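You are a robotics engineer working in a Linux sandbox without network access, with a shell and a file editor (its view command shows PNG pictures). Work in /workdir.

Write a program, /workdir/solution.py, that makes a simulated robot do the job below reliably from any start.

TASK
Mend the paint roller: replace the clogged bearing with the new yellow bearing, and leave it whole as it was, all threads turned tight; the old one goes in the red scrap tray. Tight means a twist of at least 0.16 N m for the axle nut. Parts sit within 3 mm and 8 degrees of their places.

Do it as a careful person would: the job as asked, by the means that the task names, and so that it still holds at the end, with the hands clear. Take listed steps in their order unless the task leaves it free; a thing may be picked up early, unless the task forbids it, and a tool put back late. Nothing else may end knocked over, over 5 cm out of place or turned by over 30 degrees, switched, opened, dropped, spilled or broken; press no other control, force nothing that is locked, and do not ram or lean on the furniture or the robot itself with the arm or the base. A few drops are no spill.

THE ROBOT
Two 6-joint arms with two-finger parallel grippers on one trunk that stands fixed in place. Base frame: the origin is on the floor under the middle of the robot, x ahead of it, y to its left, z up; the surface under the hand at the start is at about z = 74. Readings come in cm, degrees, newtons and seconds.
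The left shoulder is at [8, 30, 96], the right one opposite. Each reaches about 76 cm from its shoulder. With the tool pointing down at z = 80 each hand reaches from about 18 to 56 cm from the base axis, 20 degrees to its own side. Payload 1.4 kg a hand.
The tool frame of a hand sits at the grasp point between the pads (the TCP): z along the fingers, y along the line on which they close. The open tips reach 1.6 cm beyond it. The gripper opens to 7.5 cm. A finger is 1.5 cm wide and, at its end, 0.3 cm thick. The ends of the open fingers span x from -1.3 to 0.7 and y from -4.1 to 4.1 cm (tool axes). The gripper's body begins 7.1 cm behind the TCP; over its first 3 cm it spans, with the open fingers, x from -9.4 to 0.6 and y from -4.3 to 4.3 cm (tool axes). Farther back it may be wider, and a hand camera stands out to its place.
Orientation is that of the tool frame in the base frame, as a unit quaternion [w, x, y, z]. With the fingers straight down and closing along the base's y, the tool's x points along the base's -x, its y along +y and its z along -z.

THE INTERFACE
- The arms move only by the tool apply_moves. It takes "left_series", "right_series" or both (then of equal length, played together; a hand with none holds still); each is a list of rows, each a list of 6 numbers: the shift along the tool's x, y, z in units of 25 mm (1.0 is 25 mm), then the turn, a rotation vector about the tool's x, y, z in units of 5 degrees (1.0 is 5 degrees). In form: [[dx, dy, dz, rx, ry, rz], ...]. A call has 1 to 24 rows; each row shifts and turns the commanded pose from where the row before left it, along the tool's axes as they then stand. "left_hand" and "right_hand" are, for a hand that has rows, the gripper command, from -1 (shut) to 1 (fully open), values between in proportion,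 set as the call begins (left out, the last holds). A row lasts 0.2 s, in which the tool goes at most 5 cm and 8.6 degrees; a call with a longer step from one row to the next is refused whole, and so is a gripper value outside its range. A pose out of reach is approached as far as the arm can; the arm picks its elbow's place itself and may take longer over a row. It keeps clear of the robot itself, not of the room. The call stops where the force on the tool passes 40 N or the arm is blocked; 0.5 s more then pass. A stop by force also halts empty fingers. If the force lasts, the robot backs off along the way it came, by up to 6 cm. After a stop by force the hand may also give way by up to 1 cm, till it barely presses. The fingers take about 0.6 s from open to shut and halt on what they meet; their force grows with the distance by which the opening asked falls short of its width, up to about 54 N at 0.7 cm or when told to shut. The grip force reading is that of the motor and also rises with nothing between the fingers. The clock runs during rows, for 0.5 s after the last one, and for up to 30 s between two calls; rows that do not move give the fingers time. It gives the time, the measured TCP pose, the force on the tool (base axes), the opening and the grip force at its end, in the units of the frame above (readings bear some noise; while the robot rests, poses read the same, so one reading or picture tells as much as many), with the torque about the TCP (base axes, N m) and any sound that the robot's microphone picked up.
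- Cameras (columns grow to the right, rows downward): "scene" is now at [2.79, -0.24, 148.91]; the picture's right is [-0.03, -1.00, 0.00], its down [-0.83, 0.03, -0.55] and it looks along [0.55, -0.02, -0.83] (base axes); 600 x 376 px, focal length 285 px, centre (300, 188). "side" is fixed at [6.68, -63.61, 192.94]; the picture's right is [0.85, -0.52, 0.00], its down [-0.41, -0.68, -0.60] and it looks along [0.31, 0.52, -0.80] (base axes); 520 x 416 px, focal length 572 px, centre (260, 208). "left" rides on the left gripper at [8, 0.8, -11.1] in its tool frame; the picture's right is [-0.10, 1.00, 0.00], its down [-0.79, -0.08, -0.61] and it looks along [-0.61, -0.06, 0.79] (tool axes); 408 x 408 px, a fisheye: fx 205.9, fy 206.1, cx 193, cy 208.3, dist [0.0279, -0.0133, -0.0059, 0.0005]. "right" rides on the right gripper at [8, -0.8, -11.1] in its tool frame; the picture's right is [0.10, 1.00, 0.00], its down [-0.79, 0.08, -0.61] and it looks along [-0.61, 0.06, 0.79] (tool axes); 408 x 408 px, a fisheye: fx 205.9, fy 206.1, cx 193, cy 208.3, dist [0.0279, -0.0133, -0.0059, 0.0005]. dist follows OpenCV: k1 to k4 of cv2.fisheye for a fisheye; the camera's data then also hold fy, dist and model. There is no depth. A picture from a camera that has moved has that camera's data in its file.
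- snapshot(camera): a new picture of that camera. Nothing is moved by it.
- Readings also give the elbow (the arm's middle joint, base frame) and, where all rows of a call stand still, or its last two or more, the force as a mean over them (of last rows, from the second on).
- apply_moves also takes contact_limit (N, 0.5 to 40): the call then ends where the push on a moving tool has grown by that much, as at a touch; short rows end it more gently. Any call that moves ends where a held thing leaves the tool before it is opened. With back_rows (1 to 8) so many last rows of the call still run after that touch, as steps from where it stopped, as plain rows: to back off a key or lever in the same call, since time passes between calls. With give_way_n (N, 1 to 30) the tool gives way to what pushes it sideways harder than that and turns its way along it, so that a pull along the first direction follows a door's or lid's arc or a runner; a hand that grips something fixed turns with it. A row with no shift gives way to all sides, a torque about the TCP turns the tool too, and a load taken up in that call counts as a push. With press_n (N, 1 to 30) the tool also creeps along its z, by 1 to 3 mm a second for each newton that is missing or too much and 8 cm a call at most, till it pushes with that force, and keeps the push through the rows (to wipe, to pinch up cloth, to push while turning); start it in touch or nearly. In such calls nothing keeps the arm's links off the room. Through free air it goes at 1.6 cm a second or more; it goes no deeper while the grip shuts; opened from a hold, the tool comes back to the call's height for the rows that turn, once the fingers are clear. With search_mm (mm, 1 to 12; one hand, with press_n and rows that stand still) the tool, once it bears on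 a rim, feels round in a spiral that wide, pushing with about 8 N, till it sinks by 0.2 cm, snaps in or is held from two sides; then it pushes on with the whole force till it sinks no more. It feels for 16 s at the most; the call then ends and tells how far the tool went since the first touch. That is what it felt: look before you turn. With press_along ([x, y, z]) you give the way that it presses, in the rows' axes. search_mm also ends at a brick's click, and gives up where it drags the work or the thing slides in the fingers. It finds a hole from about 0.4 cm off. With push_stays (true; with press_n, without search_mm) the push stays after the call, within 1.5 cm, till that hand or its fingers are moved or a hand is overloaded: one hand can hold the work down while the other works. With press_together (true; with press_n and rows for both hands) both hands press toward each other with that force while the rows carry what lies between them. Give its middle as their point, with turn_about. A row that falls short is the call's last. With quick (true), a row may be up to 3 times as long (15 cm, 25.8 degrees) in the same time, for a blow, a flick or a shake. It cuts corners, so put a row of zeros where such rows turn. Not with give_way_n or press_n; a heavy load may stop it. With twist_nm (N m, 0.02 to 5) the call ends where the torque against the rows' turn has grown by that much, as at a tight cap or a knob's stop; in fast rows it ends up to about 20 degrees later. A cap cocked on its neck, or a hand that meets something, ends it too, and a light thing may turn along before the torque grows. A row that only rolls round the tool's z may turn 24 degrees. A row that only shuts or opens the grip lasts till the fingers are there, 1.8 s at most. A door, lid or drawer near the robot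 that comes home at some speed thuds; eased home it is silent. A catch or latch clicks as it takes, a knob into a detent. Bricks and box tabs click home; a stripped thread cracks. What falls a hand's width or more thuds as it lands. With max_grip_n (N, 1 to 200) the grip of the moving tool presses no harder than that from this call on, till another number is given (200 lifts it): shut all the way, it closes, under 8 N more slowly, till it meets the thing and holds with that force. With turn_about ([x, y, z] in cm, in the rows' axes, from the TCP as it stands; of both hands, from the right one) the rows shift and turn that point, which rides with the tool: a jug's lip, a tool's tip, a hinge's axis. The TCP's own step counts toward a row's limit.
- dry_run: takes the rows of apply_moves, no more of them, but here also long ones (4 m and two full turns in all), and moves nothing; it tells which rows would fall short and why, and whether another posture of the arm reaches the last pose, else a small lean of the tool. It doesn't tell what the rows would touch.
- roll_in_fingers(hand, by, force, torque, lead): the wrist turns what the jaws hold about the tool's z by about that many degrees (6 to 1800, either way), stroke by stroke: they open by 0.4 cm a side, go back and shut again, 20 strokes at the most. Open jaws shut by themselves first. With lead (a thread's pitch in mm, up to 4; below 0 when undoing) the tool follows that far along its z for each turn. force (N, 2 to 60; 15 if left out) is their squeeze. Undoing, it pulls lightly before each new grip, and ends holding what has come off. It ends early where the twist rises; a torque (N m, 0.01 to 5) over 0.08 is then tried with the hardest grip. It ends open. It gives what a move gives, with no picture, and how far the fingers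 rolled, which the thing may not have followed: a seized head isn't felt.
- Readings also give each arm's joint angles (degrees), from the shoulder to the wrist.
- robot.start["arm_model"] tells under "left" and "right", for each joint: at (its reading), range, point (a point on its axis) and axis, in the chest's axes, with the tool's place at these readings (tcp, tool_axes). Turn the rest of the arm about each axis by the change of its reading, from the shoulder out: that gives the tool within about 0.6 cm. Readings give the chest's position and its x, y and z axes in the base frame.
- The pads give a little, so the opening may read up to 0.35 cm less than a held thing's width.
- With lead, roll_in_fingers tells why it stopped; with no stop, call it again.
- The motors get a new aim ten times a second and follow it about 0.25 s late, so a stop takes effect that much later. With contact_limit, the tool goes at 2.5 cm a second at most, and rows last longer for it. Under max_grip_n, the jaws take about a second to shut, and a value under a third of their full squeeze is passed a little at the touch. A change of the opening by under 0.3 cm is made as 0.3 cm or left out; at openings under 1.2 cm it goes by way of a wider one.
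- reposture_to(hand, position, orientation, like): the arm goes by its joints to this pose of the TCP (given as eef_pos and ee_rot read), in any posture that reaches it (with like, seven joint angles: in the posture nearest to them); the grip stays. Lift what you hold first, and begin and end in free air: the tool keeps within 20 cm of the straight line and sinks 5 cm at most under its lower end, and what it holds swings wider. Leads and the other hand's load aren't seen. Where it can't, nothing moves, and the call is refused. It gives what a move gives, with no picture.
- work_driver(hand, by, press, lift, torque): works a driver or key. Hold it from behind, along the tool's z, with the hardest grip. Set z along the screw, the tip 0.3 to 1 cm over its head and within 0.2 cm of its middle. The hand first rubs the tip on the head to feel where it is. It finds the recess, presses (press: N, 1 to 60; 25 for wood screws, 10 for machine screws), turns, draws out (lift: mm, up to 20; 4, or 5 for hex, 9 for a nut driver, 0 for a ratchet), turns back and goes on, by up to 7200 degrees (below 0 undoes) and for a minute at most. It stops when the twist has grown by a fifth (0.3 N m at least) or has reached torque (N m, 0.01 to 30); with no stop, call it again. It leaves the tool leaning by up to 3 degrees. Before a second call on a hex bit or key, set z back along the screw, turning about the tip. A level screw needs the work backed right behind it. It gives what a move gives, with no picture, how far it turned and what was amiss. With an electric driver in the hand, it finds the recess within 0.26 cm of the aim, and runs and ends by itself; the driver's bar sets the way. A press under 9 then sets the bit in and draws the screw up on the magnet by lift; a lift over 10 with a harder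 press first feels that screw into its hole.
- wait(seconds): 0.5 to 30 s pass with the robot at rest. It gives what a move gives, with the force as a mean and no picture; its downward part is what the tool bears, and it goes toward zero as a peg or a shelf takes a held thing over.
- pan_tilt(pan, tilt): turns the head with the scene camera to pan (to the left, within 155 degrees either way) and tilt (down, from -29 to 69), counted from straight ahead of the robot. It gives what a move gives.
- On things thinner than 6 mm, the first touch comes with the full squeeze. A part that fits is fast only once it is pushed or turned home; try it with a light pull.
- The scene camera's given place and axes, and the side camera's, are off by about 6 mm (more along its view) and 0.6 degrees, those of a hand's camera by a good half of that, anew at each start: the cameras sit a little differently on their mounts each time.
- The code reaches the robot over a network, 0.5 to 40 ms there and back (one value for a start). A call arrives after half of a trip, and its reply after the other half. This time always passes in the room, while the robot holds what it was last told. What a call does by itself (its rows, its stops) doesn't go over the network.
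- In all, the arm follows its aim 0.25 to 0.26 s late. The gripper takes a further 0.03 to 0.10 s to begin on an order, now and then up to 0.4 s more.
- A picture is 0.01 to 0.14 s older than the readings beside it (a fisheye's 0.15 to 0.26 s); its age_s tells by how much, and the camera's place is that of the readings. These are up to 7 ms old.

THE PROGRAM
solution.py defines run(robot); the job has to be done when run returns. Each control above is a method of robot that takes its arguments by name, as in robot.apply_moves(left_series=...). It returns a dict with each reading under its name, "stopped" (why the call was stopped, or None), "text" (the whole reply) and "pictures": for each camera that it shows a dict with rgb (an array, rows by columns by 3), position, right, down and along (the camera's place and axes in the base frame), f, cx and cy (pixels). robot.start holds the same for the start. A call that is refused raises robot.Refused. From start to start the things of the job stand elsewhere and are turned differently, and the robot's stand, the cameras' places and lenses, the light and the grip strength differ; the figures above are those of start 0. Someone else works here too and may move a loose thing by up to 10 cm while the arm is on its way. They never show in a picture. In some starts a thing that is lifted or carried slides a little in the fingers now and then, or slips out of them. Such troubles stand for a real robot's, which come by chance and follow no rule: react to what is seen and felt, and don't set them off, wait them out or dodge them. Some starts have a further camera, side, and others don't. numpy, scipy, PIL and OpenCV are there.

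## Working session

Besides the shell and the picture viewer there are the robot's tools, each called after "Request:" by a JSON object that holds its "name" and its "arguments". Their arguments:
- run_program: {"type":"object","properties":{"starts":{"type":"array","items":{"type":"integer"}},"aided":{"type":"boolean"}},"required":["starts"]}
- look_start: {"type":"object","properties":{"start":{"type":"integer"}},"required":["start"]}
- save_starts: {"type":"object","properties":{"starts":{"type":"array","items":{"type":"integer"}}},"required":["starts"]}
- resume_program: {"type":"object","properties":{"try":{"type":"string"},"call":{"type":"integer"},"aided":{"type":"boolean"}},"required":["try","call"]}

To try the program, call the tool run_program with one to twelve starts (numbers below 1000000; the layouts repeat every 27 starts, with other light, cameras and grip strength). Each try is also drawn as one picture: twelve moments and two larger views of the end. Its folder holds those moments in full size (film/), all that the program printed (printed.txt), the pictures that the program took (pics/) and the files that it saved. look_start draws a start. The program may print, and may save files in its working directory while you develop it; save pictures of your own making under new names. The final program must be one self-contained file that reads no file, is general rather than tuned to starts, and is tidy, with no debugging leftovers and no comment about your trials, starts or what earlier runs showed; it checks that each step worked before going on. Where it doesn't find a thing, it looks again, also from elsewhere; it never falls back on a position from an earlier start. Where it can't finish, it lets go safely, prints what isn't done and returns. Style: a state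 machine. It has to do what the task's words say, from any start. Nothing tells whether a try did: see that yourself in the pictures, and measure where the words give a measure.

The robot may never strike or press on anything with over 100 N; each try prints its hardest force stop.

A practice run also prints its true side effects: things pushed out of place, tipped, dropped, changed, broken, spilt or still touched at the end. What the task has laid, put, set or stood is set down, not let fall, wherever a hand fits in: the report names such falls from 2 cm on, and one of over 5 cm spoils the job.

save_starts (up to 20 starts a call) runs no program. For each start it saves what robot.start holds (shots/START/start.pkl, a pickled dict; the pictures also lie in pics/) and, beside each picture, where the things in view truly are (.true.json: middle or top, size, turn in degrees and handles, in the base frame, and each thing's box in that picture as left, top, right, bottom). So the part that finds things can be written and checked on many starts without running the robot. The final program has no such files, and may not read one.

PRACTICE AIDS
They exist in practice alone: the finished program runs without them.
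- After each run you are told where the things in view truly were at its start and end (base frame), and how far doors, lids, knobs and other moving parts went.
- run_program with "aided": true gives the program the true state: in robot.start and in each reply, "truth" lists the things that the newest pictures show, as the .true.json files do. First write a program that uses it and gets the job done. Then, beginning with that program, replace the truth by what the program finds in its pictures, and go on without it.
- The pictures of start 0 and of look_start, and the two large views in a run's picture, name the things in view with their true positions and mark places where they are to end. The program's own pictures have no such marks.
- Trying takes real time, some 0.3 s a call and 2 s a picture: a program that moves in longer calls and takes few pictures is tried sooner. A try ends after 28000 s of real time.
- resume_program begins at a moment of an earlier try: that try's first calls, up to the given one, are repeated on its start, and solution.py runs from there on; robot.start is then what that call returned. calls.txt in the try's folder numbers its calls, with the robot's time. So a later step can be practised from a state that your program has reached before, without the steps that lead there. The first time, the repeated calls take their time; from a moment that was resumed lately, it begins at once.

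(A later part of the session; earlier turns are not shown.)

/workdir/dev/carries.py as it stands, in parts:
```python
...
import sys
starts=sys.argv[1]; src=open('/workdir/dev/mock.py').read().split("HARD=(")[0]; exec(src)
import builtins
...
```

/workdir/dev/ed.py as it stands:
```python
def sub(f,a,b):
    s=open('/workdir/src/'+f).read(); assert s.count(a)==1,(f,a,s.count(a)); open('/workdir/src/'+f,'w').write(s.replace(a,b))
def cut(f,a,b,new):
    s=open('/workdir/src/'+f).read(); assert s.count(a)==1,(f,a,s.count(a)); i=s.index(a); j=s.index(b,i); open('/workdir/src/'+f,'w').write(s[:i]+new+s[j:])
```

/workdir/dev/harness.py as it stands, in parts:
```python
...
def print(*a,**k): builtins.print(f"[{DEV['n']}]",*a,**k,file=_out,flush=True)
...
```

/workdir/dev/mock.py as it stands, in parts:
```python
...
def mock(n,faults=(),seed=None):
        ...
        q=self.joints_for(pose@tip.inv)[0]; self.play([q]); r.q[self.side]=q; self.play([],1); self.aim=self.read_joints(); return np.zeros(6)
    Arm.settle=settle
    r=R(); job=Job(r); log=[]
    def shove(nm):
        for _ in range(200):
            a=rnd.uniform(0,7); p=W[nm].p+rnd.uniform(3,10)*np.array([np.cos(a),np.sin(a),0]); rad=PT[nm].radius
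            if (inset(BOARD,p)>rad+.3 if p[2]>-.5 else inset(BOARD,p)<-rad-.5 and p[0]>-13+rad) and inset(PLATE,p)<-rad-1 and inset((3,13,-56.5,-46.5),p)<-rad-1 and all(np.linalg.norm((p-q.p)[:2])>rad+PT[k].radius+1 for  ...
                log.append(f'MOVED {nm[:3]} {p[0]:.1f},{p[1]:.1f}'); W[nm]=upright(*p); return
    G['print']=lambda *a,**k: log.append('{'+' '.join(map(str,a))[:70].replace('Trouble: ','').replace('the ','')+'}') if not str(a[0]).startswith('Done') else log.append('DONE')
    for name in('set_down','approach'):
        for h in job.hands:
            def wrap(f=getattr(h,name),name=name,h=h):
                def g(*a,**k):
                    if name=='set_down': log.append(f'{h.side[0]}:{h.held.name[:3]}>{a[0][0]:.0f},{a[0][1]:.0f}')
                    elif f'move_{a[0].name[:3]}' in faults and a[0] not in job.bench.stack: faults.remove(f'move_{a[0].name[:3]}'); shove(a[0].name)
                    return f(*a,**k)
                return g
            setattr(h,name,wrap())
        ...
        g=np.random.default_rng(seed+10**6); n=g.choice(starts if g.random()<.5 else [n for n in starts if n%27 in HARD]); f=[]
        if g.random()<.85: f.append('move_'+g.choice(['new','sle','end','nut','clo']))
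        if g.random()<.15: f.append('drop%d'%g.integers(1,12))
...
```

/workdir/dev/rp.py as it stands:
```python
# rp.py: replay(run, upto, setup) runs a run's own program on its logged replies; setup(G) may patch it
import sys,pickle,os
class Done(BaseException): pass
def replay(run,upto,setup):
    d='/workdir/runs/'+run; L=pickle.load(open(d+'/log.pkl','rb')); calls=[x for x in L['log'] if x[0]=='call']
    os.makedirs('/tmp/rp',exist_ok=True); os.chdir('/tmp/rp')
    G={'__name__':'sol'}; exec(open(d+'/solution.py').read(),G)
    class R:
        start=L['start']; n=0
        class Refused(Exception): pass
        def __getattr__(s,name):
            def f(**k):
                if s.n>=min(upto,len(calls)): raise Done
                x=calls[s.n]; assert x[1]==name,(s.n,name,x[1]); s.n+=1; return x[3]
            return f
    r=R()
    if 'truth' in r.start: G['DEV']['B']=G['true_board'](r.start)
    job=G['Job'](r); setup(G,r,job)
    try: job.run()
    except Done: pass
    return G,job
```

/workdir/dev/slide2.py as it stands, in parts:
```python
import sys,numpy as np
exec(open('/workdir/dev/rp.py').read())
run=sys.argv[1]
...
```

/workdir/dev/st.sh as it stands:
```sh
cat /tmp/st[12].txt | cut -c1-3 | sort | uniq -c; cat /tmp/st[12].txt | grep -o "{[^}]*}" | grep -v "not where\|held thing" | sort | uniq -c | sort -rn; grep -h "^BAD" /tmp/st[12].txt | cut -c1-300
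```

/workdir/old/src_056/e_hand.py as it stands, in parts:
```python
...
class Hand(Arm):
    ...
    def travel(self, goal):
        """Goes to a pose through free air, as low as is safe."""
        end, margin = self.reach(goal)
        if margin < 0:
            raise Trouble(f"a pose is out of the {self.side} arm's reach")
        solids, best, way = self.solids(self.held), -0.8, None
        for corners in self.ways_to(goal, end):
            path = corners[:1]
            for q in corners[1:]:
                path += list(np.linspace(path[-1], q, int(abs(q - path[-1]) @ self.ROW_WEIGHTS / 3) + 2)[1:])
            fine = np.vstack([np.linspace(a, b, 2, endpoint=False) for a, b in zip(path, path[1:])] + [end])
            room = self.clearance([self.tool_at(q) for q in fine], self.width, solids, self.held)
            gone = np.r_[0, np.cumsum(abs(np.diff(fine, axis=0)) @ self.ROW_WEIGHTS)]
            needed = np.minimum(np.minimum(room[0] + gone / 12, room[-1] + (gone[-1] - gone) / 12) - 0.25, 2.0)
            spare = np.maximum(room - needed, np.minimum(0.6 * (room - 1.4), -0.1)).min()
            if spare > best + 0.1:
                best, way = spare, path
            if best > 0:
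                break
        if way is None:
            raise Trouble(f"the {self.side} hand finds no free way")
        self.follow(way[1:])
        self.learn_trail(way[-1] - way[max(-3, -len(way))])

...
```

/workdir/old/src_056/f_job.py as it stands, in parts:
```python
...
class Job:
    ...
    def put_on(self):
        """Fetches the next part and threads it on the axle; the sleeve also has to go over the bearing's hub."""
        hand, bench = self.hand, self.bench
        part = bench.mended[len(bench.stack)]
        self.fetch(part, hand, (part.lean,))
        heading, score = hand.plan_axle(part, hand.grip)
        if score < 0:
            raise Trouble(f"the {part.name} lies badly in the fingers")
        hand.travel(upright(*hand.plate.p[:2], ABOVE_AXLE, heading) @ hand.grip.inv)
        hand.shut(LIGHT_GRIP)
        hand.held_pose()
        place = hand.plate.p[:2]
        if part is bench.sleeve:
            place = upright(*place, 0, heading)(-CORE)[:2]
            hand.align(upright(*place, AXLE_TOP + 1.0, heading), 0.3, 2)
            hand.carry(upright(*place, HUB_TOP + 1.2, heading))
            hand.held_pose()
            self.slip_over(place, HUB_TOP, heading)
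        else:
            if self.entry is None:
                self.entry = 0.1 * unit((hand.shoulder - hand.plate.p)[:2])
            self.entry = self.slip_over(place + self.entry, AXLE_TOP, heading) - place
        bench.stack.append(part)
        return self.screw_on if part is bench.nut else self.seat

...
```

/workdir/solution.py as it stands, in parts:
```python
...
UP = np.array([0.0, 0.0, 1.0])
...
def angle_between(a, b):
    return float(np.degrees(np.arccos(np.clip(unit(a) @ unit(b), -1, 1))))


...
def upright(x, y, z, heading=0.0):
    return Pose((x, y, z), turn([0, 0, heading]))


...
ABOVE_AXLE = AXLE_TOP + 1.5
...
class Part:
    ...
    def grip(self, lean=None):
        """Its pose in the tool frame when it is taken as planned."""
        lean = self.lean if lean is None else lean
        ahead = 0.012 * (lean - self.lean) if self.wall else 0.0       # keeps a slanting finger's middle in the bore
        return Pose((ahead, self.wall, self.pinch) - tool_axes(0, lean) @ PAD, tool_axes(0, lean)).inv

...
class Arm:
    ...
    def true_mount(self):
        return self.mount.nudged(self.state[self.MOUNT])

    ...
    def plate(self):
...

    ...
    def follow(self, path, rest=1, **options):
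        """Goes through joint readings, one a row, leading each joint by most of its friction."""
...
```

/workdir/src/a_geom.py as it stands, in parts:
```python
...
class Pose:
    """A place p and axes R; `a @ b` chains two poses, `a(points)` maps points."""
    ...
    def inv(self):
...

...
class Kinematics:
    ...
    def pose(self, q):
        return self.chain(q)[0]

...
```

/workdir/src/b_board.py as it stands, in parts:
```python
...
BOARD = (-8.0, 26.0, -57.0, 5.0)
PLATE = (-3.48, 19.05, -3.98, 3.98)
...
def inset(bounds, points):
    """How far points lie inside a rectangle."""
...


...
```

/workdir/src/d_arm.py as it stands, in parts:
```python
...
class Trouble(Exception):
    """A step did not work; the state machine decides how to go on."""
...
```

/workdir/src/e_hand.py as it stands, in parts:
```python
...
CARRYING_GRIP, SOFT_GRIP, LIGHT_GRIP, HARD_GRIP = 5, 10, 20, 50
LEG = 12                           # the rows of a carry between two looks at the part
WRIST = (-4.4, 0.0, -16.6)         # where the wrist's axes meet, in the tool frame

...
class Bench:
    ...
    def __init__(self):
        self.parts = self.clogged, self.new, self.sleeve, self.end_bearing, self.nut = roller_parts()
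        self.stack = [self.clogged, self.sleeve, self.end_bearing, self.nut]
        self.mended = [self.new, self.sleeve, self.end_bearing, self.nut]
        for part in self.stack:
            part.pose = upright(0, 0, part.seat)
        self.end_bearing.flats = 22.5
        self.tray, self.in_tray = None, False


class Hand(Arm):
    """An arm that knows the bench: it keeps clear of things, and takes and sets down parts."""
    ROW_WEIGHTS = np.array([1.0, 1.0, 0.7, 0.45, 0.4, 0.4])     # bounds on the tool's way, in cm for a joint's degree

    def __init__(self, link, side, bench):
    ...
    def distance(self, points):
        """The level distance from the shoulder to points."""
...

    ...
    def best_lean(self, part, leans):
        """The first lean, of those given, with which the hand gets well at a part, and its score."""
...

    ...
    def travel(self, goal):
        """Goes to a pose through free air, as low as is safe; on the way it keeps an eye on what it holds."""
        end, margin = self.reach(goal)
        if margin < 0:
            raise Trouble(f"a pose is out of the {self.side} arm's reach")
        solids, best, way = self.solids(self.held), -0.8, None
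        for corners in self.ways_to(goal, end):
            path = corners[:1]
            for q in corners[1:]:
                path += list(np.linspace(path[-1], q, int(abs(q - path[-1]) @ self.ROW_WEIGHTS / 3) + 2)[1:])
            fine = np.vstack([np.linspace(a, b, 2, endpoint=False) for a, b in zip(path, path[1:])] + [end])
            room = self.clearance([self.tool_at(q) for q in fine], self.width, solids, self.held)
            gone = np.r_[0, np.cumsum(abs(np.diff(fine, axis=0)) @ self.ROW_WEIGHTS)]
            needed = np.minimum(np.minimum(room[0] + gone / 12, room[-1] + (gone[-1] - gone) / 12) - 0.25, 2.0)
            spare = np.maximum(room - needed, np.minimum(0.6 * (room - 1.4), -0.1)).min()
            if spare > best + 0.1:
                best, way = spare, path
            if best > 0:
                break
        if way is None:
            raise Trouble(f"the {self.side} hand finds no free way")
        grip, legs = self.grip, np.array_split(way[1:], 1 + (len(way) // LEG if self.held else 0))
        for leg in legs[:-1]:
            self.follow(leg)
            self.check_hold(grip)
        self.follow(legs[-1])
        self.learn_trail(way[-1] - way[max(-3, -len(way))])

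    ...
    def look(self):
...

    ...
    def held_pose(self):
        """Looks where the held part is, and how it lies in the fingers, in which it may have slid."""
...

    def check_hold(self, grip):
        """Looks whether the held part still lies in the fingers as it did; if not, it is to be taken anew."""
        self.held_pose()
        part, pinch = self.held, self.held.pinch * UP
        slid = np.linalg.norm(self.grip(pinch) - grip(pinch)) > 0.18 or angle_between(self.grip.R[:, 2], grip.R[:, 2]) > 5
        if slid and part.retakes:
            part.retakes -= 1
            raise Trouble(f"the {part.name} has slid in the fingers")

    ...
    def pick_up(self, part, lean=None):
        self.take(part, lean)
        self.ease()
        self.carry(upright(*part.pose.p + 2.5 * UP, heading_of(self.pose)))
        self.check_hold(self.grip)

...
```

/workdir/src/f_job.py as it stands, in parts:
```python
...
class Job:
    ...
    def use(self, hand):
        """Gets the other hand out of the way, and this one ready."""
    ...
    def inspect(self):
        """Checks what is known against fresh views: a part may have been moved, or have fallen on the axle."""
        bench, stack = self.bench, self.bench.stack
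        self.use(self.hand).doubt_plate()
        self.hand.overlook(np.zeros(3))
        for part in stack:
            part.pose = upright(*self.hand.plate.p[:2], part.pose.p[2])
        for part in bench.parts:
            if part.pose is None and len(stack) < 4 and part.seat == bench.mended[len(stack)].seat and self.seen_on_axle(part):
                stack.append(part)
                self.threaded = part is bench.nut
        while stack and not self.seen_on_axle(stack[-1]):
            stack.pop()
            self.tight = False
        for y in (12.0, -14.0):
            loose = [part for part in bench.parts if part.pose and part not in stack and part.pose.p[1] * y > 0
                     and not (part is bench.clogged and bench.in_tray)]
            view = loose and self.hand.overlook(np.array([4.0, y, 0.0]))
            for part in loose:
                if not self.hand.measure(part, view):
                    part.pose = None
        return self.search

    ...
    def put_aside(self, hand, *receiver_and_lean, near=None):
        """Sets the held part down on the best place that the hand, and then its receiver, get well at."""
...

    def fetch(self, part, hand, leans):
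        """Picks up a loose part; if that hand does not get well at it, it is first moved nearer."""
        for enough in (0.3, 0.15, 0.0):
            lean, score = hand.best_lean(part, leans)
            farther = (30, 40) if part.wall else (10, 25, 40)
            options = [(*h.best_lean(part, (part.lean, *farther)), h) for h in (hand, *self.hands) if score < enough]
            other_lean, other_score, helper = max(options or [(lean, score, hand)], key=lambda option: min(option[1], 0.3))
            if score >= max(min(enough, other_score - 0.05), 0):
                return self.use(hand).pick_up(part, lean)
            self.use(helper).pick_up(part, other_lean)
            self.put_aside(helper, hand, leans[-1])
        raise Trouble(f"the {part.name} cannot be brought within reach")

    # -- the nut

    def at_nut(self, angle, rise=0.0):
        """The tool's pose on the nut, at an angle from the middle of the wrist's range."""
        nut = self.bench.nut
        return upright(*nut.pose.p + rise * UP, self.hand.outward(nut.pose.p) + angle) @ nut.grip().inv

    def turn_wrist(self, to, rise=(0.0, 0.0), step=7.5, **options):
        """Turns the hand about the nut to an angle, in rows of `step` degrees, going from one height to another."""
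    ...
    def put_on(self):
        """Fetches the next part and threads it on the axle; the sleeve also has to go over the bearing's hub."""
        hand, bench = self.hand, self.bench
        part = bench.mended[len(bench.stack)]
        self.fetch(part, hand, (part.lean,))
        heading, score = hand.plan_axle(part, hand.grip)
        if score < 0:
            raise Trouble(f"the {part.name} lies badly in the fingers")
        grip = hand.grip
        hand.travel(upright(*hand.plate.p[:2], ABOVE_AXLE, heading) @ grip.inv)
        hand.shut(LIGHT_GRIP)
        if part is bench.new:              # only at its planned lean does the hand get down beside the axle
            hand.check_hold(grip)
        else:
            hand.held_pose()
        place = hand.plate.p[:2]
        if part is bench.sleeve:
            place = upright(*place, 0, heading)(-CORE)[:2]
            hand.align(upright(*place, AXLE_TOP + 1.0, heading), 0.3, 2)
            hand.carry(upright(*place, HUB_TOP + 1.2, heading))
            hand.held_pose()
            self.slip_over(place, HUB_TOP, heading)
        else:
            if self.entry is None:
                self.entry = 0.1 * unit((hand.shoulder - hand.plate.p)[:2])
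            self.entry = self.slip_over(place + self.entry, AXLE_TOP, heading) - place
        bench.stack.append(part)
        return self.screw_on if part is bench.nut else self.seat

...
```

View /workdir/tmp/hf.png

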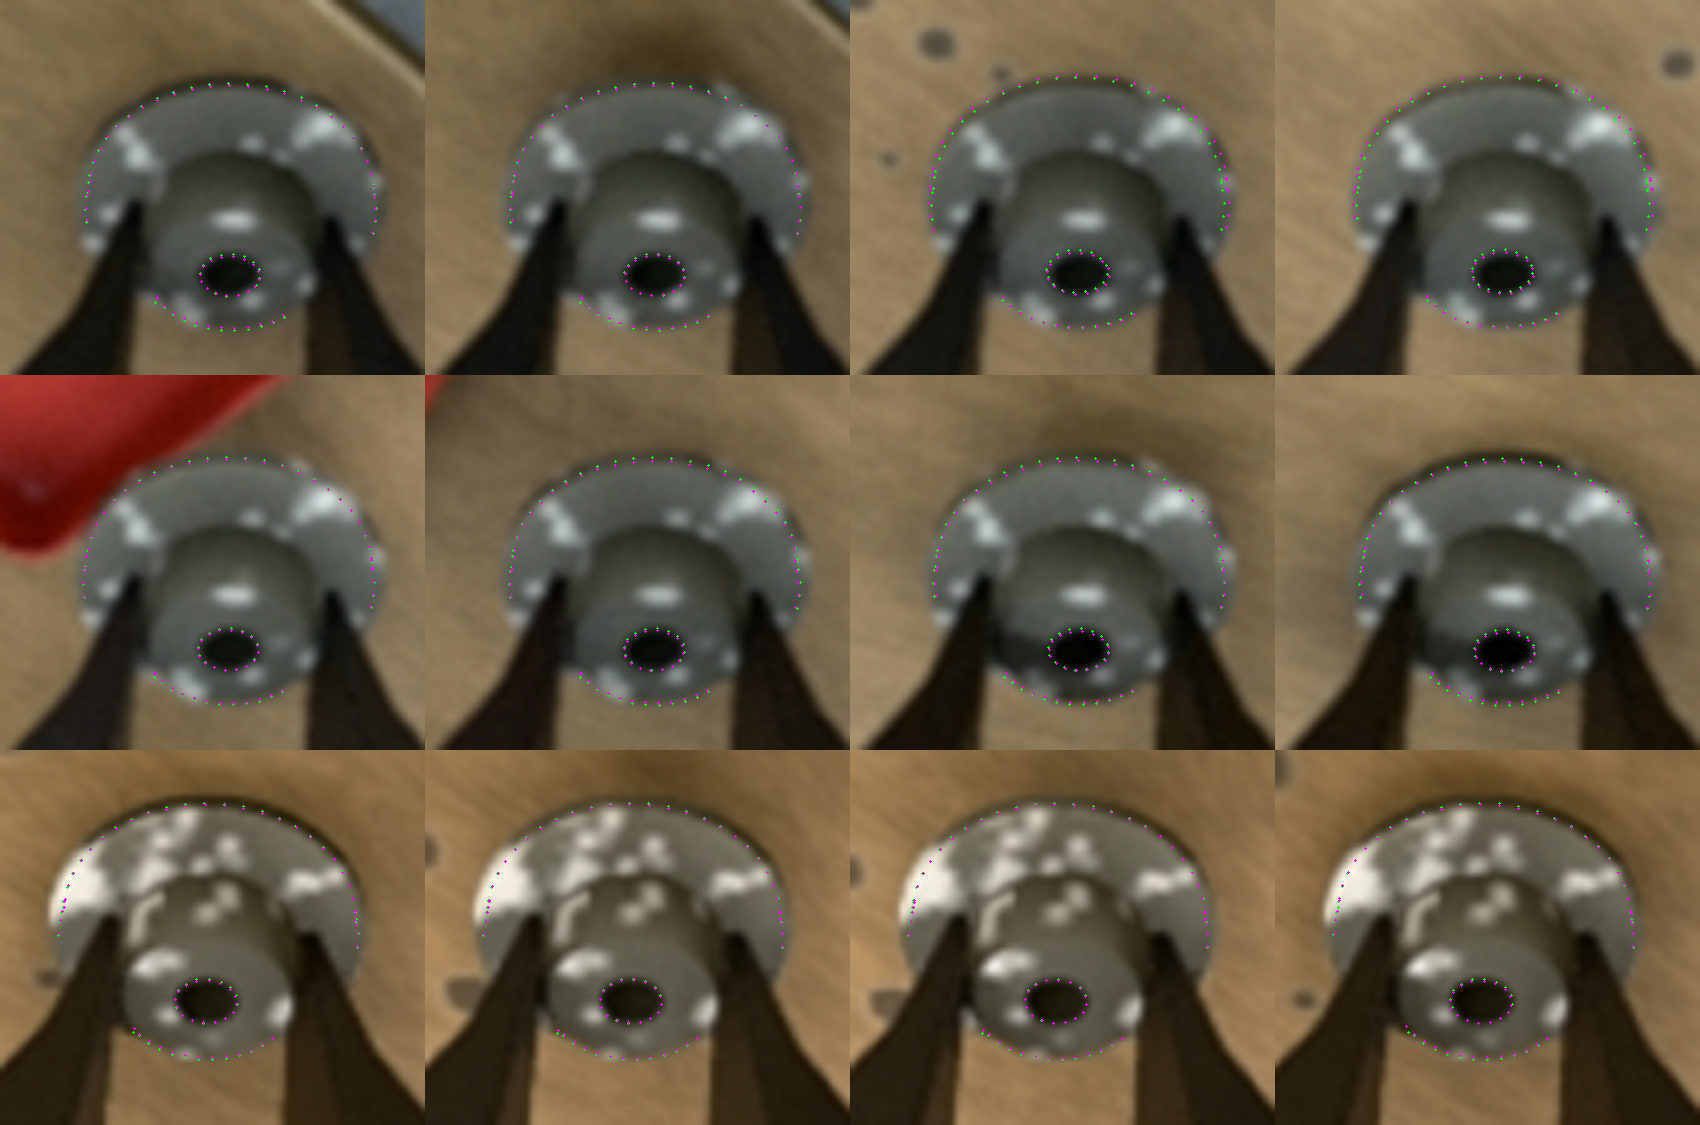

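```bash
cd /workdir && python3 - <<'E'
exec(open('/workdir/dev/ed.py').read())
sub('e_hand.py','''LEG = 12                           # the rows of a carry between two looks at the part
''','')
sub('e_hand.py','''"""Goes to a pose through free air, as low as is safe; on the way it keeps an eye on what it holds."""''','''"""Goes to a pose through free air, as low as is safe."""''')
sub('e_hand.py','''        grip, legs = self.grip, np.array_split(way[1:], 1 + (len(way) // LEG if self.held else 0))
        for leg in legs[:-1]:
            self.follow(leg)
            self.check_hold(grip)
        self.follow(legs[-1])
''','''        self.follow(way[1:])
''')
sub('e_hand.py','''    def check_hold(self, grip):
        """Looks whether the held part still lies in the fingers as it did; if not, it is to be taken anew."""
        self.held_pose()
        part, pinch = self.held, self.held.pinch * UP
        slid = np.linalg.norm(self.grip(pinch) - grip(pinch)) > 0.18 or angle_between(self.grip.R[:, 2], grip.R[:, 2]) > 5
        if slid and part.retakes:
''','''    def check_hold(self):
        """Looks whether the held part still lies in the fingers as it did; if not, it is to be taken anew.

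        It goes by the direction in which the bore is seen, which a picture tells much better than the distance.
        """
        part, before = self.held, self.true_mount.inv @ self.grip
        self.held_pose()
        after, bore = self.true_mount.inv @ self.grip, part.height * UP
        slid = angle_between(before(bore), after(bore)) > 0.55 or angle_between(before.R[:, 2], after.R[:, 2]) > 5
        if slid and part.retakes:
''')
sub('e_hand.py',"self.check_hold(self.grip)","self.check_hold()")
sub('f_job.py','''        grip = hand.grip
        hand.travel(upright(*hand.plate.p[:2], ABOVE_AXLE, heading) @ grip.inv)
''','''        hand.travel(upright(*hand.plate.p[:2], ABOVE_AXLE, heading) @ hand.grip.inv)
''')
sub('f_job.py',"hand.check_hold(grip)","hand.check_hold()")
E
diff old/src_056/e_hand.py src/e_hand.py; diff old/src_056/f_job.py src/f_job.py; for r in 057 058 059 060 061; do for d in runs/${r}_*; do echo $d; grep -o "max_grip_n=[0-9.]*" $d/solution.py | head -2; cat $d/printed.txt | cut -c1-200 | tail -4; done; done
```

```text
267a268,280
>     def check_hold(self):
>         """Looks whether the held part still lies in the fingers as it did; if not, it is to be taken anew.
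> 
>         It goes by the direction in which the bore is seen, which a picture tells much better than the distance.
>         """
>         part, before = self.held, self.true_mount.inv @ self.grip
>         self.held_pose()
>         after, bore = self.true_mount.inv @ self.grip, part.height * UP
>         slid = angle_between(before(bore), after(bore)) > 0.55 or angle_between(before.R[:, 2], after.R[:, 2]) > 5
>         if slid and part.retakes:
>             part.retakes -= 1
>             raise Trouble(f"the {part.name} has slid in the fingers")
> 
419c432
<         self.held_pose()
---
>         self.check_hold()
151c151
<             return self.put_aside(hand)
---
>             return self.put_aside(hand, near=hand.pose.p)
196,197c196,197
<     def spots_for(self, hand, part, grip, receiver, lean):
<         """The places that a hand, and then a receiver with that lean, can reach; the best first.
---
>     def spots_for(self, hand, part, grip, receiver, lean, near=None):
>         """The places that a hand, and then a receiver with that lean, can reach; the best, or best near a point, first.
211a212,213
>         if near is not None:
>             cost += np.linalg.norm((spots - near)[:, :2], axis=1) / 10
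227c229
<     def put_aside(self, hand, *receiver_and_lean):
---
>     def put_aside(self, hand, *receiver_and_lean, near=None):
231c233
<         spots = self.spots_for(hand, part, hand.grip, receiver, lean)
---
>         spots = self.spots_for(hand, part, hand.grip, receiver, lean, near)
433c435,438
<         hand.held_pose()
---
>         if part is bench.new:              # only at its planned lean does the hand get down beside the axle
>             hand.check_hold()
>         else:
>             hand.held_pose()
runs/057_start434
325.3 [47.93, 16.79, 94.61] 2.42 54.8 [([48.0, 18.0, 92.4], 0)] []
329.1 [50.45, 23.02, 96.46] 0.0 42.4 [] ['heard: thud', 'stopped in row 16 (left hand): the held thing left']
331.6 [50.44, 23.01, 96.46] 0.0 42.3 [] []
None None None None [] []
runs/058_start430
565.4 [42.72, 11.66, 94.65] 2.39 16.7 [([42.4, 11.1, 92.5], 22)] []
566.9 [43.16, 12.6, 94.89] 1.2 0.1 [([47.3, 4.7, 76.1], 9)] ['heard: thud', 'stopped in row 6 (left hand): the held thing left ']
569.4 [43.14, 12.57, 94.87] 0.0 0.0 [([47.3, 4.7, 76.1], 9)] []
None None None None [([47.3, 4.7, 76.1], 9)] []
runs/059_start434
max_grip_n=5
325.3 [47.96, 16.81, 94.62] 2.48 8.9 [([48.0, 18.0, 92.4], 0)] []
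329.7 [47.96, 8.8, 95.96] 0.0 4.0 [([56.8, 7.7, 75.6], 180)] ['heard: thud', 'stopped in row 14 (left hand): the held thing left']
None None None None [([56.8, 7.7, 75.6], 180)] []
runs/060_start434
max_grip_n=1
325.3 [47.9, 16.77, 94.69] 2.5 5.4 [([47.9, 18.0, 92.5], 0)] []
329.4 [48.03, 8.61, 95.85] 0.0 0.0 [([23.5, -0.3, 5.8], 90)] ['heard: thud, thud', 'stopped in row 14 (left hand): the held thing left']
None None None None [([23.5, -0.3, 5.8], 90)] []
runs/061_start434
max_grip_n=5
331.2 [48.09, 10.72, 95.93] 0.0 5.2 [([65.9, 11.3, 75.6], 0)] []
332.2 [48.09, 10.72, 95.93] 0.0 5.4 [([65.9, 11.3, 75.6], 0)] []
333.3 [48.09, 10.72, 95.93] 0.0 5.2 [([65.9, 11.3, 75.6], 0)] []
None None None None [([65.9, 11.3, 75.6], 0)] []
```

```bash
cd /workdir && cat > dev/slide3.py <<'E'
# slide3.py RUN: the bore's change of direction at the looks after a lift or a carry, and for a faked slide
import sys,numpy as np
exec(open('/workdir/dev/rp.py').read())
run=sys.argv[1]
def setup(G,r,job):
    H=G['Hand']; hp=H.held_pose; UP=G['UP']; Pose=G['Pose']; ab=G['angle_between']
    def held_pose(self):
        who=sys._getframe(1).f_code.co_name
        if who not in('pick_up','put_on'): return hp(self)
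        part=self.held; before=self.true_mount.inv@self.grip; look=self.look; keep={}
        def look2(): keep['v']=look(); return keep['v']
        self.look=look2
        try: p=hp(self)
        finally: del self.look
        g1,pose1,bore=self.grip,part.pose,part.height*UP; after=self.true_mount.inv@g1; res=[]
        for dz in (0.3,0.5):
            self.grip=g1@Pose(dz*UP); b=self.true_mount.inv@self.grip; self.look=lambda:keep['v']; hp(self); del self.look
            res.append('%.2f'%ab(b(bore),(self.true_mount.inv@self.grip)(bore)))
        self.grip,part.pose=g1,pose1
        print('%.2f'%ab(before(bore),after(bore)),'%.1f'%ab(before.R[:,2],after.R[:,2]),run,r.n,who,part.name.replace(' ','_'),'fake',*res,flush=True)
        return p
    H.held_pose=held_pose
replay(run,10**6,setup)
E
for r in $(ls runs | grep ^056_); do echo $r; done | timeout 570 xargs -P 2 -I{} sh -c 'python3 dev/slide3.py {} > /tmp/sl_{}.txt 2>&1'; cat /tmp/sl_056*.txt | sort -r | head -14; cat /tmp/sl_056*.txt | wc -l; cat /tmp/sl_056*.txt | awk '{n[$6]++; if($8>0.55)a[$6]++; if($9>0.55)b[$6]++} END{for(k in n)print k,n[k],a[k],b[k]}'
```

```text
0.61 0.1 056_start432 521 put_on nut fake 0.97 1.56
0.44 0.7 056_start432 321 put_on new_bearing fake 0.42 1.09
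0.23 1.6 056_start444 396 put_on sleeve fake 0.93 1.47
0.19 1.0 056_start426 393 put_on sleeve fake 0.74 1.55
0.18 1.6 056_start432 396 put_on sleeve fake 0.80 1.59
0.16 0.8 056_start427 444 put_on sleeve fake 0.85 1.63
0.15 1.1 056_start425 390 put_on sleeve fake 0.78 1.47
0.13 0.6 056_start429 762 pick_up clogged_bearing fake 0.70 1.29
0.12 0.7 056_start428 399 put_on sleeve fake 0.76 1.54
0.11 0.7 056_start432 390 pick_up sleeve fake 0.83 1.59
0.11 0.6 056_start425 784 pick_up clogged_bearing fake 0.70 1.28
0.10 0.9 056_start431 466 put_on sleeve fake 0.79 1.54
0.10 0.6 056_start433 481 put_on sleeve fake 0.77 1.52
0.10 0.2 056_start433 474 pick_up sleeve fake 0.79 1.53
102
nut 20 20 20
end_bearing 20 20 20
new_bearing 22 1 19
clogged_bearing 10 10 10
sleeve 30 30 30
```

```bash
cd /workdir && sed -i 's/after(bore)) > 0.55 or/after(bore)) > 0.4 or/' src/e_hand.py; awk -F'[][]' '$2>=340' runs/056_start430/out.txt | grep -v "travel\|park\|settle\|fit \(nut\|end\|clog\|sleeve\)\|TRUE \(nut\|end\|clog\|sleeve\)" | cut -c1-190 | head -70
```

```text
[340] Trouble: the left arm was stopped: stopped in row 7 (left hand): the held thing left the tool; the commanded pose is now the measured one.
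[341]    TRUE new bearing [-1.3 -6.5  1.3] tilt 14 foot -0.2 | believed [ -2.88 -22.29   1.92]
[341] recover
[343] inspect
[349]      fit new bearing [-0.07 -0.03  3.  ] tilt 0.0 moved [-0.03 -0.03 -0.  ] agree 0.14 col 0.00 | err [1.23 6.47 2.55] tilt 14 foot -0.2
[352]      fit new bearing [-0.11 -0.01  3.  ] tilt 0.0 moved [-0.08 -0.01 -0.  ] agree 0.20 col 0.00 | err [1.19 6.49 2.55] tilt 14 foot -0.2
[355]      fit new bearing [ 0.31 -0.39  3.03] tilt 0.0 moved [ 0.32 -0.38  0.03] agree 0.34 col 0.00 | err [1.61 6.11 2.58] tilt 14 foot -0.2
[355]     = seen_on_axle False
[361] search
[364]      fit new bearing [-0.97 -6.48  0.  ] tilt 0.1 moved [0.53 0.02 0.  ] agree 0.68 col 1.00 | err [ 0.33  0.02 -0.45] tilt 14 foot -0.2
[364] put_on
[364]  fetch new bearing left (-12,)
[364]   approach new bearing 40 0.0
[364] Trouble: the left hand cannot get at the new bearing.
[365]    TRUE new bearing [-1.3 -6.5  1.3] tilt 14 foot -0.2 | believed [-0.97 -6.48  0.  ]
[365] recover
[365] inspect
[374]      fit new bearing [-0.92 -6.52 -0.  ] tilt 0.1 moved [ 0.05 -0.04 -0.  ] agree 0.64 col 1.00 | err [ 0.38 -0.02 -0.45] tilt 14 foot -0.2
[374] search
[374] put_on
[374]  fetch new bearing left (-12,)
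[374]   approach new bearing 40 0.0
[374] Trouble: the left hand cannot get at the new bearing.
[375]    TRUE new bearing [-1.3 -6.5  1.3] tilt 14 foot -0.2 | believed [-0.92 -6.52  0.  ]
[375] recover
[375] inspect
[384]      fit new bearing [-0.94 -6.51 -0.  ] tilt 0.1 moved [-0.01  0.01 -0.  ] agree 0.65 col 1.00 | err [ 0.36 -0.01 -0.45] tilt 14 foot -0.2
[384] search
[384] put_on
[384]  fetch new bearing left (-12,)
[384]   approach new bearing 40 0.0
[384] Trouble: the left hand cannot get at the new bearing.
[385]    TRUE new bearing [-1.3 -6.5  1.3] tilt 14 foot -0.2 | believed [-0.94 -6.51  0.  ]
[385] recover
[385] inspect
[394]      fit new bearing [-0.94 -6.5  -0.  ] tilt 0.1 moved [ 0.    0.01 -0.  ] agree 0.62 col 1.00 | err [ 0.36  0.   -0.45] tilt 14 foot -0.2
[394] search
[394] put_on
[394]  fetch new bearing left (-12,)
[394]   approach new bearing 40 0.0
[394] Trouble: the left hand cannot get at the new bearing.
[395]    TRUE new bearing [-1.3 -6.5  1.3] tilt 14 foot -0.2 | believed [-0.94 -6.5   0.  ]
[395] recover
[395] inspect
[404]      fit new bearing [-0.96 -6.48 -0.  ] tilt 0.1 moved [-0.02  0.02 -0.  ] agree 0.59 col 1.00 | err [ 0.34  0.02 -0.45] tilt 14 foot -0.2
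[404] search
[404] put_on
[404]  fetch new bearing left (-12,)
[404]   approach new bearing 40 0.0
[404] Trouble: the left hand cannot get at the new bearing.
[405]    TRUE new bearing [-1.3 -6.5  1.3] tilt 14 foot -0.2 | believed [-0.96 -6.48  0.  ]
[405] recover
[405] inspect
[414]      fit new bearing [-0.92 -6.51 -0.  ] tilt 0.1 moved [ 0.04 -0.04 -0.  ] agree 0.66 col 1.00 | err [ 0.38 -0.01 -0.45] tilt 14 foot -0.2
[414] search
[414] put_on
[414]  fetch new bearing left (-12,)
[414]   approach new bearing 40 0.0
[414] Trouble: the left hand cannot get at the new bearing.
[415]    TRUE new bearing [-1.3 -6.5  1.3] tilt 14 foot -0.2 | believed [-0.92 -6.51  0.  ]
[415] recover
[415] inspect
[424]      fit new bearing [-0.95 -6.49 -0.  ] tilt 0.1 moved [-0.03  0.02 -0.  ] agree 0.64 col 1.00 | err [ 0.35  0.01 -0.45] tilt 14 foot -0.2
[424] search
[424] put_on
[424]  fetch new bearing left (-12,)
[424]   approach new bearing 40 0.0
[424] Trouble: the left hand cannot get at the new bearing.
[425]    TRUE new bearing [-1.3 -6.5  1.3] tilt 14 foot -0.2 | believed [-0.95 -6.49  0.  ]
[425] recover
```

```bash
cd /workdir && python3 - <<'E'
exec(open('/workdir/dev/ed.py').read())
s=open('src/f_job.py').read()
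a=s.index('    def fetch(self, part, hand, leans):'); b=s.index('    # -- the nut')
new='''    def helper_for(self, part, hand):
        """The lean, its score, and the hand, by choice the given one, with which a loose part is best got at."""
        leans = (part.lean, 30, 40) if part.wall else (part.lean, 10, 25, 40)
        return max(((*h.best_lean(part, leans), h) for h in (hand, *self.hands)), key=lambda option: min(option[1], 0.3))

    def obstacle(self, part, score):
        """The nearest loose part, if no hand gets at this one, or if they touch and the fingers have tried in vain."""
        def gap(other):
            return np.linalg.norm((other.pose.p - part.pose.p)[:2]) - other.radius - part.radius

        loose = [other for other in self.bench.loose if other is not part and gap(other) < 8]
        nearest = min(loose, key=gap, default=None)
        if nearest and (score < 0 or (gap(nearest) < 0.2 and len(part.tried) > len(nearest.tried))):
            return nearest

    def fetch(self, part, hand, leans):
        """Picks up a loose part; if that hand does not get well at it, it is first moved nearer, or an obstacle away."""
        for enough in (0.3, 0.15, 0.0):
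            lean, score = hand.best_lean(part, leans)
            other_lean, other_score, helper = self.helper_for(part, hand) if score < enough else (lean, score, hand)
            obstacle = self.obstacle(part, max(score, other_score))
            if obstacle:
                other_lean, _, helper = self.helper_for(obstacle, hand)
                self.use(helper).pick_up(obstacle, other_lean)
                self.put_aside(helper)
            elif score >= max(min(enough, other_score - 0.05), 0):
                return self.use(hand).pick_up(part, lean)
            else:
                self.use(helper).pick_up(part, other_lean)
                self.put_aside(helper, hand, leans[-1])
        raise Trouble(f"the {part.name} cannot be brought within reach")

'''
s=s[:a]+new+s[b:]
s=s.replace('''            loose = [part for part in bench.parts if part.pose and part not in stack and part.pose.p[1] * y > 0
                     and not (part is bench.clogged and bench.in_tray)]
''','''            loose = [part for part in bench.loose if part.pose.p[1] * y > 0]
''')
open('src/f_job.py','w').write(s)
sub('e_hand.py','''        self.tray, self.in_tray = None, False
''','''        self.tray, self.in_tray = None, False

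    @property
    def loose(self):
        """The parts that are known to stand on the board or the table."""
        return [part for part in self.parts if part.pose and part not in self.stack + [self.clogged] * self.in_tray]
''')
m=open('dev/mock.py').read()
if 'crowd_' not in m:
    m=m.replace('''    G['print']=lambda''','''    def crowd(nm):
        for _ in range(2000):
            a=rnd.uniform(0,7); rad=PT[nm].radius; o='sleeve' if W['sleeve'].p[2]<1 else 'clogged bearing'; p=W[o].p+(rad+PT[o].radius+rnd.uniform(0,.4))*np.array([np.cos(a),np.sin(a),0])
            if inset(BOARD,p)>rad and inset(PLATE,p)<-rad and all(np.linalg.norm((p-q.p)[:2])>rad+PT[k].radius-.01 for k,q in W.items() if k!=nm):
                log.append(f'CROWDED {nm[:3]} {p[0]:.1f},{p[1]:.1f}'); W[nm]=upright(*p); return
    G['print']=lambda''',1)
    m=m.replace('''                    return f(*a,**k)
                return g''','''                    elif f'crowd_{a[0].name[:3]}' in faults and a[0] not in job.bench.stack: faults.remove(f'crowd_{a[0].name[:3]}'); crowd(a[0].name)
                    return f(*a,**k)
                return g''',1)
    m=m.replace("f.append('move_'+g.choice(['new','sle','end','nut','clo']))","f.append('move_'+g.choice(['new','sle','end','nut','clo']) if seed<1000 else 'crowd_'+g.choice(['new','new','new','end','nut']))")
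    open('dev/mock.py','w').write(m)
E
(timeout 560 python3 dev/mock.py stress 1000 1012 > /tmp/st1.txt 2>&1 & timeout 560 python3 dev/mock.py stress 1012 1024 > /tmp/st2.txt 2>&1; wait); bash dev/st.sh; cat /tmp/st[12].txt | grep CROWD | cut -c1-290
```

```text
     42    
    147   F
     24 BAD
     21 Tra
     21 Typ
     35 {new bearing cannot be brought within reach.}
      3 {Not done: new bearing is not on axle; sleeve is not on the}
BAD 30 1000 ['crowd_end'] left 501 calls 17s l:nut>5,13 l:end>-3,13 l:sle>4,-10 l:clo>-4,-25 CROWDED end 0.8,-24.8 {end bearing is not where it was.} l:end>-3,13 | 0.0 3.0 3.5 12.9 14.0
BAD 23 1001 ['crowd_new'] left 518 calls 20s l:nut>5,13 l:end>-3,13 l:sle>-4,-10 l:clo>-4,-25 CROWDED new 1.2,-10.4 {new bearing is not where it was.} l:sle>2,-19 l:new>-4,-10 | 0.0 3.0 3.5 12.9 14.0
BAD 203 1002 ['crowd_new'] left 987 calls 147s l:nut>5,13 l:end>-3,13 l:sle>9,-8 l:clo>-4,-22 CROWDED new 14.2,-7.2 {new bearing is not where it was.} l:sle>3,-12 l:sle>3,-12 l:sle>3,-12 {new bearing cannot be brought within reach.} l:sle>3,-12 l:sle>3,-12 l:sle>3,-12 {new bearing cannot be brought 
BAD 276 1003 ['crowd_new'] left 523 calls 19s l:nut>2,-13 l:end>-3,13 l:sle>10,-10 l:clo>-4,-28 CROWDED new 14.9,-9.8 {new bearing is not where it was.} l:sle>9,-23 l:new>5,14 | 0.0 3.0 3.5 12.9 14.0
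BAD 289 1004 ['crowd_new'] left 523 calls 19s l:nut>-5,-12 l:end>-3,13 l:sle>8,-8 l:clo>-4,-28 CROWDED new 11.9,-11.7 {new bearing is not where it was.} l:sle>1,-17 l:new>6,14 | 0.0 3.0 3.5 12.9 14.0
BAD 51 1005 ['crowd_new'] left 524 calls 19s l:nut>-3,12 l:end>-3,-13 l:sle>8,-10 l:clo>-4,-28 CROWDED new 13.0,-7.9 {new bearing is not where it was.} l:sle>4,-18 l:new>5,14 | 0.0 3.0 3.5 12.9 14.0
BAD 292 1006 [] left 468 calls 12s l:nut>5,13 l:end>-3,13 l:sle>11,-9 l:clo>-4,-32 | 0.0 3.0 3.5 12.9 14.0
BAD 239 1007 ['crowd_nut'] left 500 calls 14s l:nut>5,13 l:end>-3,13 l:sle>-4,-10 l:clo>-4,-25 CROWDED nut -2.3,-28.5 {nut is not where it was.} l:nut>3,-13 | 0.0 3.0 3.5 12.9 14.0
BAD 53 1008 ['crowd_new'] left 519 calls 18s l:nut>5,13 l:end>-3,13 l:sle>-4,-11 l:clo>-4,-25 CROWDED new 0.9,-9.1 {new bearing is not where it was.} l:sle>2,-18 l:new>-4,-9 | 0.0 3.0 3.5 12.9 14.0
BAD 299 1009 ['crowd_new'] left 499 calls 17s l:nut>5,13 l:end>-3,13 l:sle>6,-12 l:clo>-4,-22 CROWDED new 0.6,-11.3 {new bearing is not where it was.} l:new>2,18 | 0.0 3.0 3.5 12.9 14.0
BAD 52 1010 ['crowd_new'] left 987 calls 123s l:nut>5,13 l:end>-3,13 l:sle>7,-10 l:clo>-4,-15 CROWDED new 11.6,-6.8 {new bearing is not where it was.} l:sle>3,-10 l:sle>3,-10 l:sle>3,-10 {new bearing cannot be brought within reach.} l:sle>3,-10 l:sle>3,-10 l:sle>3,-10 {new bearing cannot be brought 
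BAD 29 1011 ['crowd_new'] left 498 calls 13s l:nut>5,13 l:end>-3,13 l:sle>7,-12 l:clo>-4,-21 CROWDED new 2.3,-9.2 {new bearing is not where it was.} l:new>-4,-10 | 0.0 3.0 3.5 12.9 14.0
BAD 215 1012 ['crowd_end'] left 498 calls 18s l:nut>5,13 l:end>-3,13 l:sle>-4,-11 l:clo>-4,-26 CROWDED end -0.2,-29.1 {end bearing is not where it was.} l:end>-3,13 | 0.0 3.0 3.5 12.9 14.0
BAD 285 1013 ['crowd_new'] left 526 calls 22s l:nut>3,-13 l:end>-3,13 l:sle>10,-10 l:clo>-4,-24 CROWDED new 14.8,-12.4 {new bearing is not where it was.} l:sle>-4,-12 l:new>6,14 | 0.0 3.0 3.5 12.9 14.0
BAD 232 1014 ['crowd_new', 'drop6'] left 989 calls 136s l:nut>5,13 l:end>-3,13 l:sle>6,-9 l:clo>-4,-14 CROWDED new 10.7,-6.5 {new bearing is not where it was.} l:sle>2,-8 {left arm was stopped: held thing left.} l:sle>2,-8 l:sle>2,-8 l:sle>2,-8 {new bearing cannot be brought within reach.} l:sle>2,-
BAD 218 1015 [] left 464 calls 12s l:nut>5,13 l:end>-3,13 l:sle>6,-11 l:clo>-4,-21 | 0.0 3.0 3.5 12.9 14.0
BAD 212 1016 ['crowd_new'] left 497 calls 16s l:nut>5,13 l:end>-3,13 l:sle>-4,-11 l:clo>-4,-25 CROWDED new 0.4,-7.7 {new bearing is not where it was.} l:sle>5,-18 | 0.0 3.0 3.5 12.9 14.0
BAD 229 1017 ['crowd_new'] right 496 calls 18s r:nut>2,-21 r:end>8,-16 r:sle>14,-9 r:clo>0,-14 CROWDED new 10.1,-12.2 {new bearing is not where it was.} r:new>-4,-25 | 0.0 3.0 3.5 12.9 14.0
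BAD 213 1018 ['crowd_end'] left 475 calls 12s l:nut>-3,12 l:end>-3,-13 l:sle>8,-10 l:clo>-4,-29 CROWDED end -3.7,-24.4 {end bearing is not where it was.} | 0.0 3.0 3.5 12.9 14.0
BAD 202 1019 ['crowd_new', 'drop5'] right 545 calls 21s r:nut>-5,-12 r:end>10,-16 r:sle>15,-9 r:clo>2,-14 CROWDED new 19.3,-12.4 {new bearing is not where it was.} {right arm was stopped: held thing left.} r:sle>-3,-27 r:new>11,-24 | 0.0 3.0 3.5 12.9 14.0
BAD 218 1020 ['crowd_new'] left 518 calls 18s l:nut>5,13 l:end>-3,13 l:sle>4,-11 l:clo>-4,-23 CROWDED new 9.2,-10.6 {new bearing is not where it was.} l:sle>-4,-11 l:new>2,18 | 0.0 3.0 3.5 12.9 14.0
BAD 18 1021 [] left 462 calls 12s l:nut>-3,-12 l:end>-3,13 l:sle>7,-12 l:clo>-4,-29 | 0.0 3.0 3.5 12.9 14.0
BAD 45 1022 ['crowd_nut'] left 473 calls 13s l:nut>-3,-12 l:end>-3,13 l:sle>7,-12 l:clo>-4,-28 CROWDED nut -1.6,-25.1 {nut is not where it was.} | 0.0 3.0 3.5 12.9 14.0
BAD 240 1023 [] left 465 calls 11s l:nut>-3,12 l:end>-3,-13 l:sle>7,-10 l:clo>-4,-28 | 0.0 3.0 3.5 12.9 14.0
BAD 30 1000 ['crowd_end'] left 501 calls 17s l:nut>5,13 l:end>-3,13 l:sle>4,-10 l:clo>-4,-25 CROWDED end 0.8,-24.8 {end bearing is not where it was.} l:end>-3,13 | 0.0 3.0 3.5 12.9 14.0
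BAD 23 1001 ['crowd_new'] left 518 calls 20s l:nut>5,13 l:end>-3,13 l:sle>-4,-10 l:clo>-4,-25 CROWDED new 1.2,-10.4 {new bearing is not where it was.} l:sle>2,-19 l:new>-4,-10 | 0.0 3.0 3.5 12.9 14.0
BAD 203 1002 ['crowd_new'] left 987 calls 147s l:nut>5,13 l:end>-3,13 l:sle>9,-8 l:clo>-4,-22 CROWDED new 14.2,-7.2 {new bearing is not where it was.} l:sle>3,-12 l:sle>3,-12 l:sle>3,-12 {new bearing cannot be brought within reach.} l:sle>3,-12 l:sle>3,-12 l:sle>3,-12 {new bearing cannot b
BAD 276 1003 ['crowd_new'] left 523 calls 19s l:nut>2,-13 l:end>-3,13 l:sle>10,-10 l:clo>-4,-28 CROWDED new 14.9,-9.8 {new bearing is not where it was.} l:sle>9,-23 l:new>5,14 | 0.0 3.0 3.5 12.9 14.0
BAD 289 1004 ['crowd_new'] left 523 calls 19s l:nut>-5,-12 l:end>-3,13 l:sle>8,-8 l:clo>-4,-28 CROWDED new 11.9,-11.7 {new bearing is not where it was.} l:sle>1,-17 l:new>6,14 | 0.0 3.0 3.5 12.9 14.0
BAD 51 1005 ['crowd_new'] left 524 calls 19s l:nut>-3,12 l:end>-3,-13 l:sle>8,-10 l:clo>-4,-28 CROWDED new 13.0,-7.9 {new bearing is not where it was.} l:sle>4,-18 l:new>5,14 | 0.0 3.0 3.5 12.9 14.0
BAD 239 1007 ['crowd_nut'] left 500 calls 14s l:nut>5,13 l:end>-3,13 l:sle>-4,-10 l:clo>-4,-25 CROWDED nut -2.3,-28.5 {nut is not where it was.} l:nut>3,-13 | 0.0 3.0 3.5 12.9 14.0
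BAD 53 1008 ['crowd_new'] left 519 calls 18s l:nut>5,13 l:end>-3,13 l:sle>-4,-11 l:clo>-4,-25 CROWDED new 0.9,-9.1 {new bearing is not where it was.} l:sle>2,-18 l:new>-4,-9 | 0.0 3.0 3.5 12.9 14.0
BAD 299 1009 ['crowd_new'] left 499 calls 17s l:nut>5,13 l:end>-3,13 l:sle>6,-12 l:clo>-4,-22 CROWDED new 0.6,-11.3 {new bearing is not where it was.} l:new>2,18 | 0.0 3.0 3.5 12.9 14.0
BAD 52 1010 ['crowd_new'] left 987 calls 123s l:nut>5,13 l:end>-3,13 l:sle>7,-10 l:clo>-4,-15 CROWDED new 11.6,-6.8 {new bearing is not where it was.} l:sle>3,-10 l:sle>3,-10 l:sle>3,-10 {new bearing cannot be brought within reach.} l:sle>3,-10 l:sle>3,-10 l:sle>3,-10 {new bearing cannot b
BAD 29 1011 ['crowd_new'] left 498 calls 13s l:nut>5,13 l:end>-3,13 l:sle>7,-12 l:clo>-4,-21 CROWDED new 2.3,-9.2 {new bearing is not where it was.} l:new>-4,-10 | 0.0 3.0 3.5 12.9 14.0
BAD 215 1012 ['crowd_end'] left 498 calls 18s l:nut>5,13 l:end>-3,13 l:sle>-4,-11 l:clo>-4,-26 CROWDED end -0.2,-29.1 {end bearing is not where it was.} l:end>-3,13 | 0.0 3.0 3.5 12.9 14.0
BAD 285 1013 ['crowd_new'] left 526 calls 22s l:nut>3,-13 l:end>-3,13 l:sle>10,-10 l:clo>-4,-24 CROWDED new 14.8,-12.4 {new bearing is not where it was.} l:sle>-4,-12 l:new>6,14 | 0.0 3.0 3.5 12.9 14.0
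BAD 232 1014 ['crowd_new', 'drop6'] left 989 calls 136s l:nut>5,13 l:end>-3,13 l:sle>6,-9 l:clo>-4,-14 CROWDED new 10.7,-6.5 {new bearing is not where it was.} l:sle>2,-8 {left arm was stopped: held thing left.} l:sle>2,-8 l:sle>2,-8 l:sle>2,-8 {new bearing cannot be brought within reach.}
BAD 212 1016 ['crowd_new'] left 497 calls 16s l:nut>5,13 l:end>-3,13 l:sle>-4,-11 l:clo>-4,-25 CROWDED new 0.4,-7.7 {new bearing is not where it was.} l:sle>5,-18 | 0.0 3.0 3.5 12.9 14.0
BAD 229 1017 ['crowd_new'] right 496 calls 18s r:nut>2,-21 r:end>8,-16 r:sle>14,-9 r:clo>0,-14 CROWDED new 10.1,-12.2 {new bearing is not where it was.} r:new>-4,-25 | 0.0 3.0 3.5 12.9 14.0
BAD 213 1018 ['crowd_end'] left 475 calls 12s l:nut>-3,12 l:end>-3,-13 l:sle>8,-10 l:clo>-4,-29 CROWDED end -3.7,-24.4 {end bearing is not where it was.} | 0.0 3.0 3.5 12.9 14.0
BAD 202 1019 ['crowd_new', 'drop5'] right 545 calls 21s r:nut>-5,-12 r:end>10,-16 r:sle>15,-9 r:clo>2,-14 CROWDED new 19.3,-12.4 {new bearing is not where it was.} {right arm was stopped: held thing left.} r:sle>-3,-27 r:new>11,-24 | 0.0 3.0 3.5 12.9 14.0
BAD 218 1020 ['crowd_new'] left 518 calls 18s l:nut>5,13 l:end>-3,13 l:sle>4,-11 l:clo>-4,-23 CROWDED new 9.2,-10.6 {new bearing is not where it was.} l:sle>-4,-11 l:new>2,18 | 0.0 3.0 3.5 12.9 14.0
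BAD 45 1022 ['crowd_nut'] left 473 calls 13s l:nut>-3,-12 l:end>-3,13 l:sle>7,-12 l:clo>-4,-28 CROWDED nut -1.6,-25.1 {nut is not where it was.} | 0.0 3.0 3.5 12.9 14.0
```

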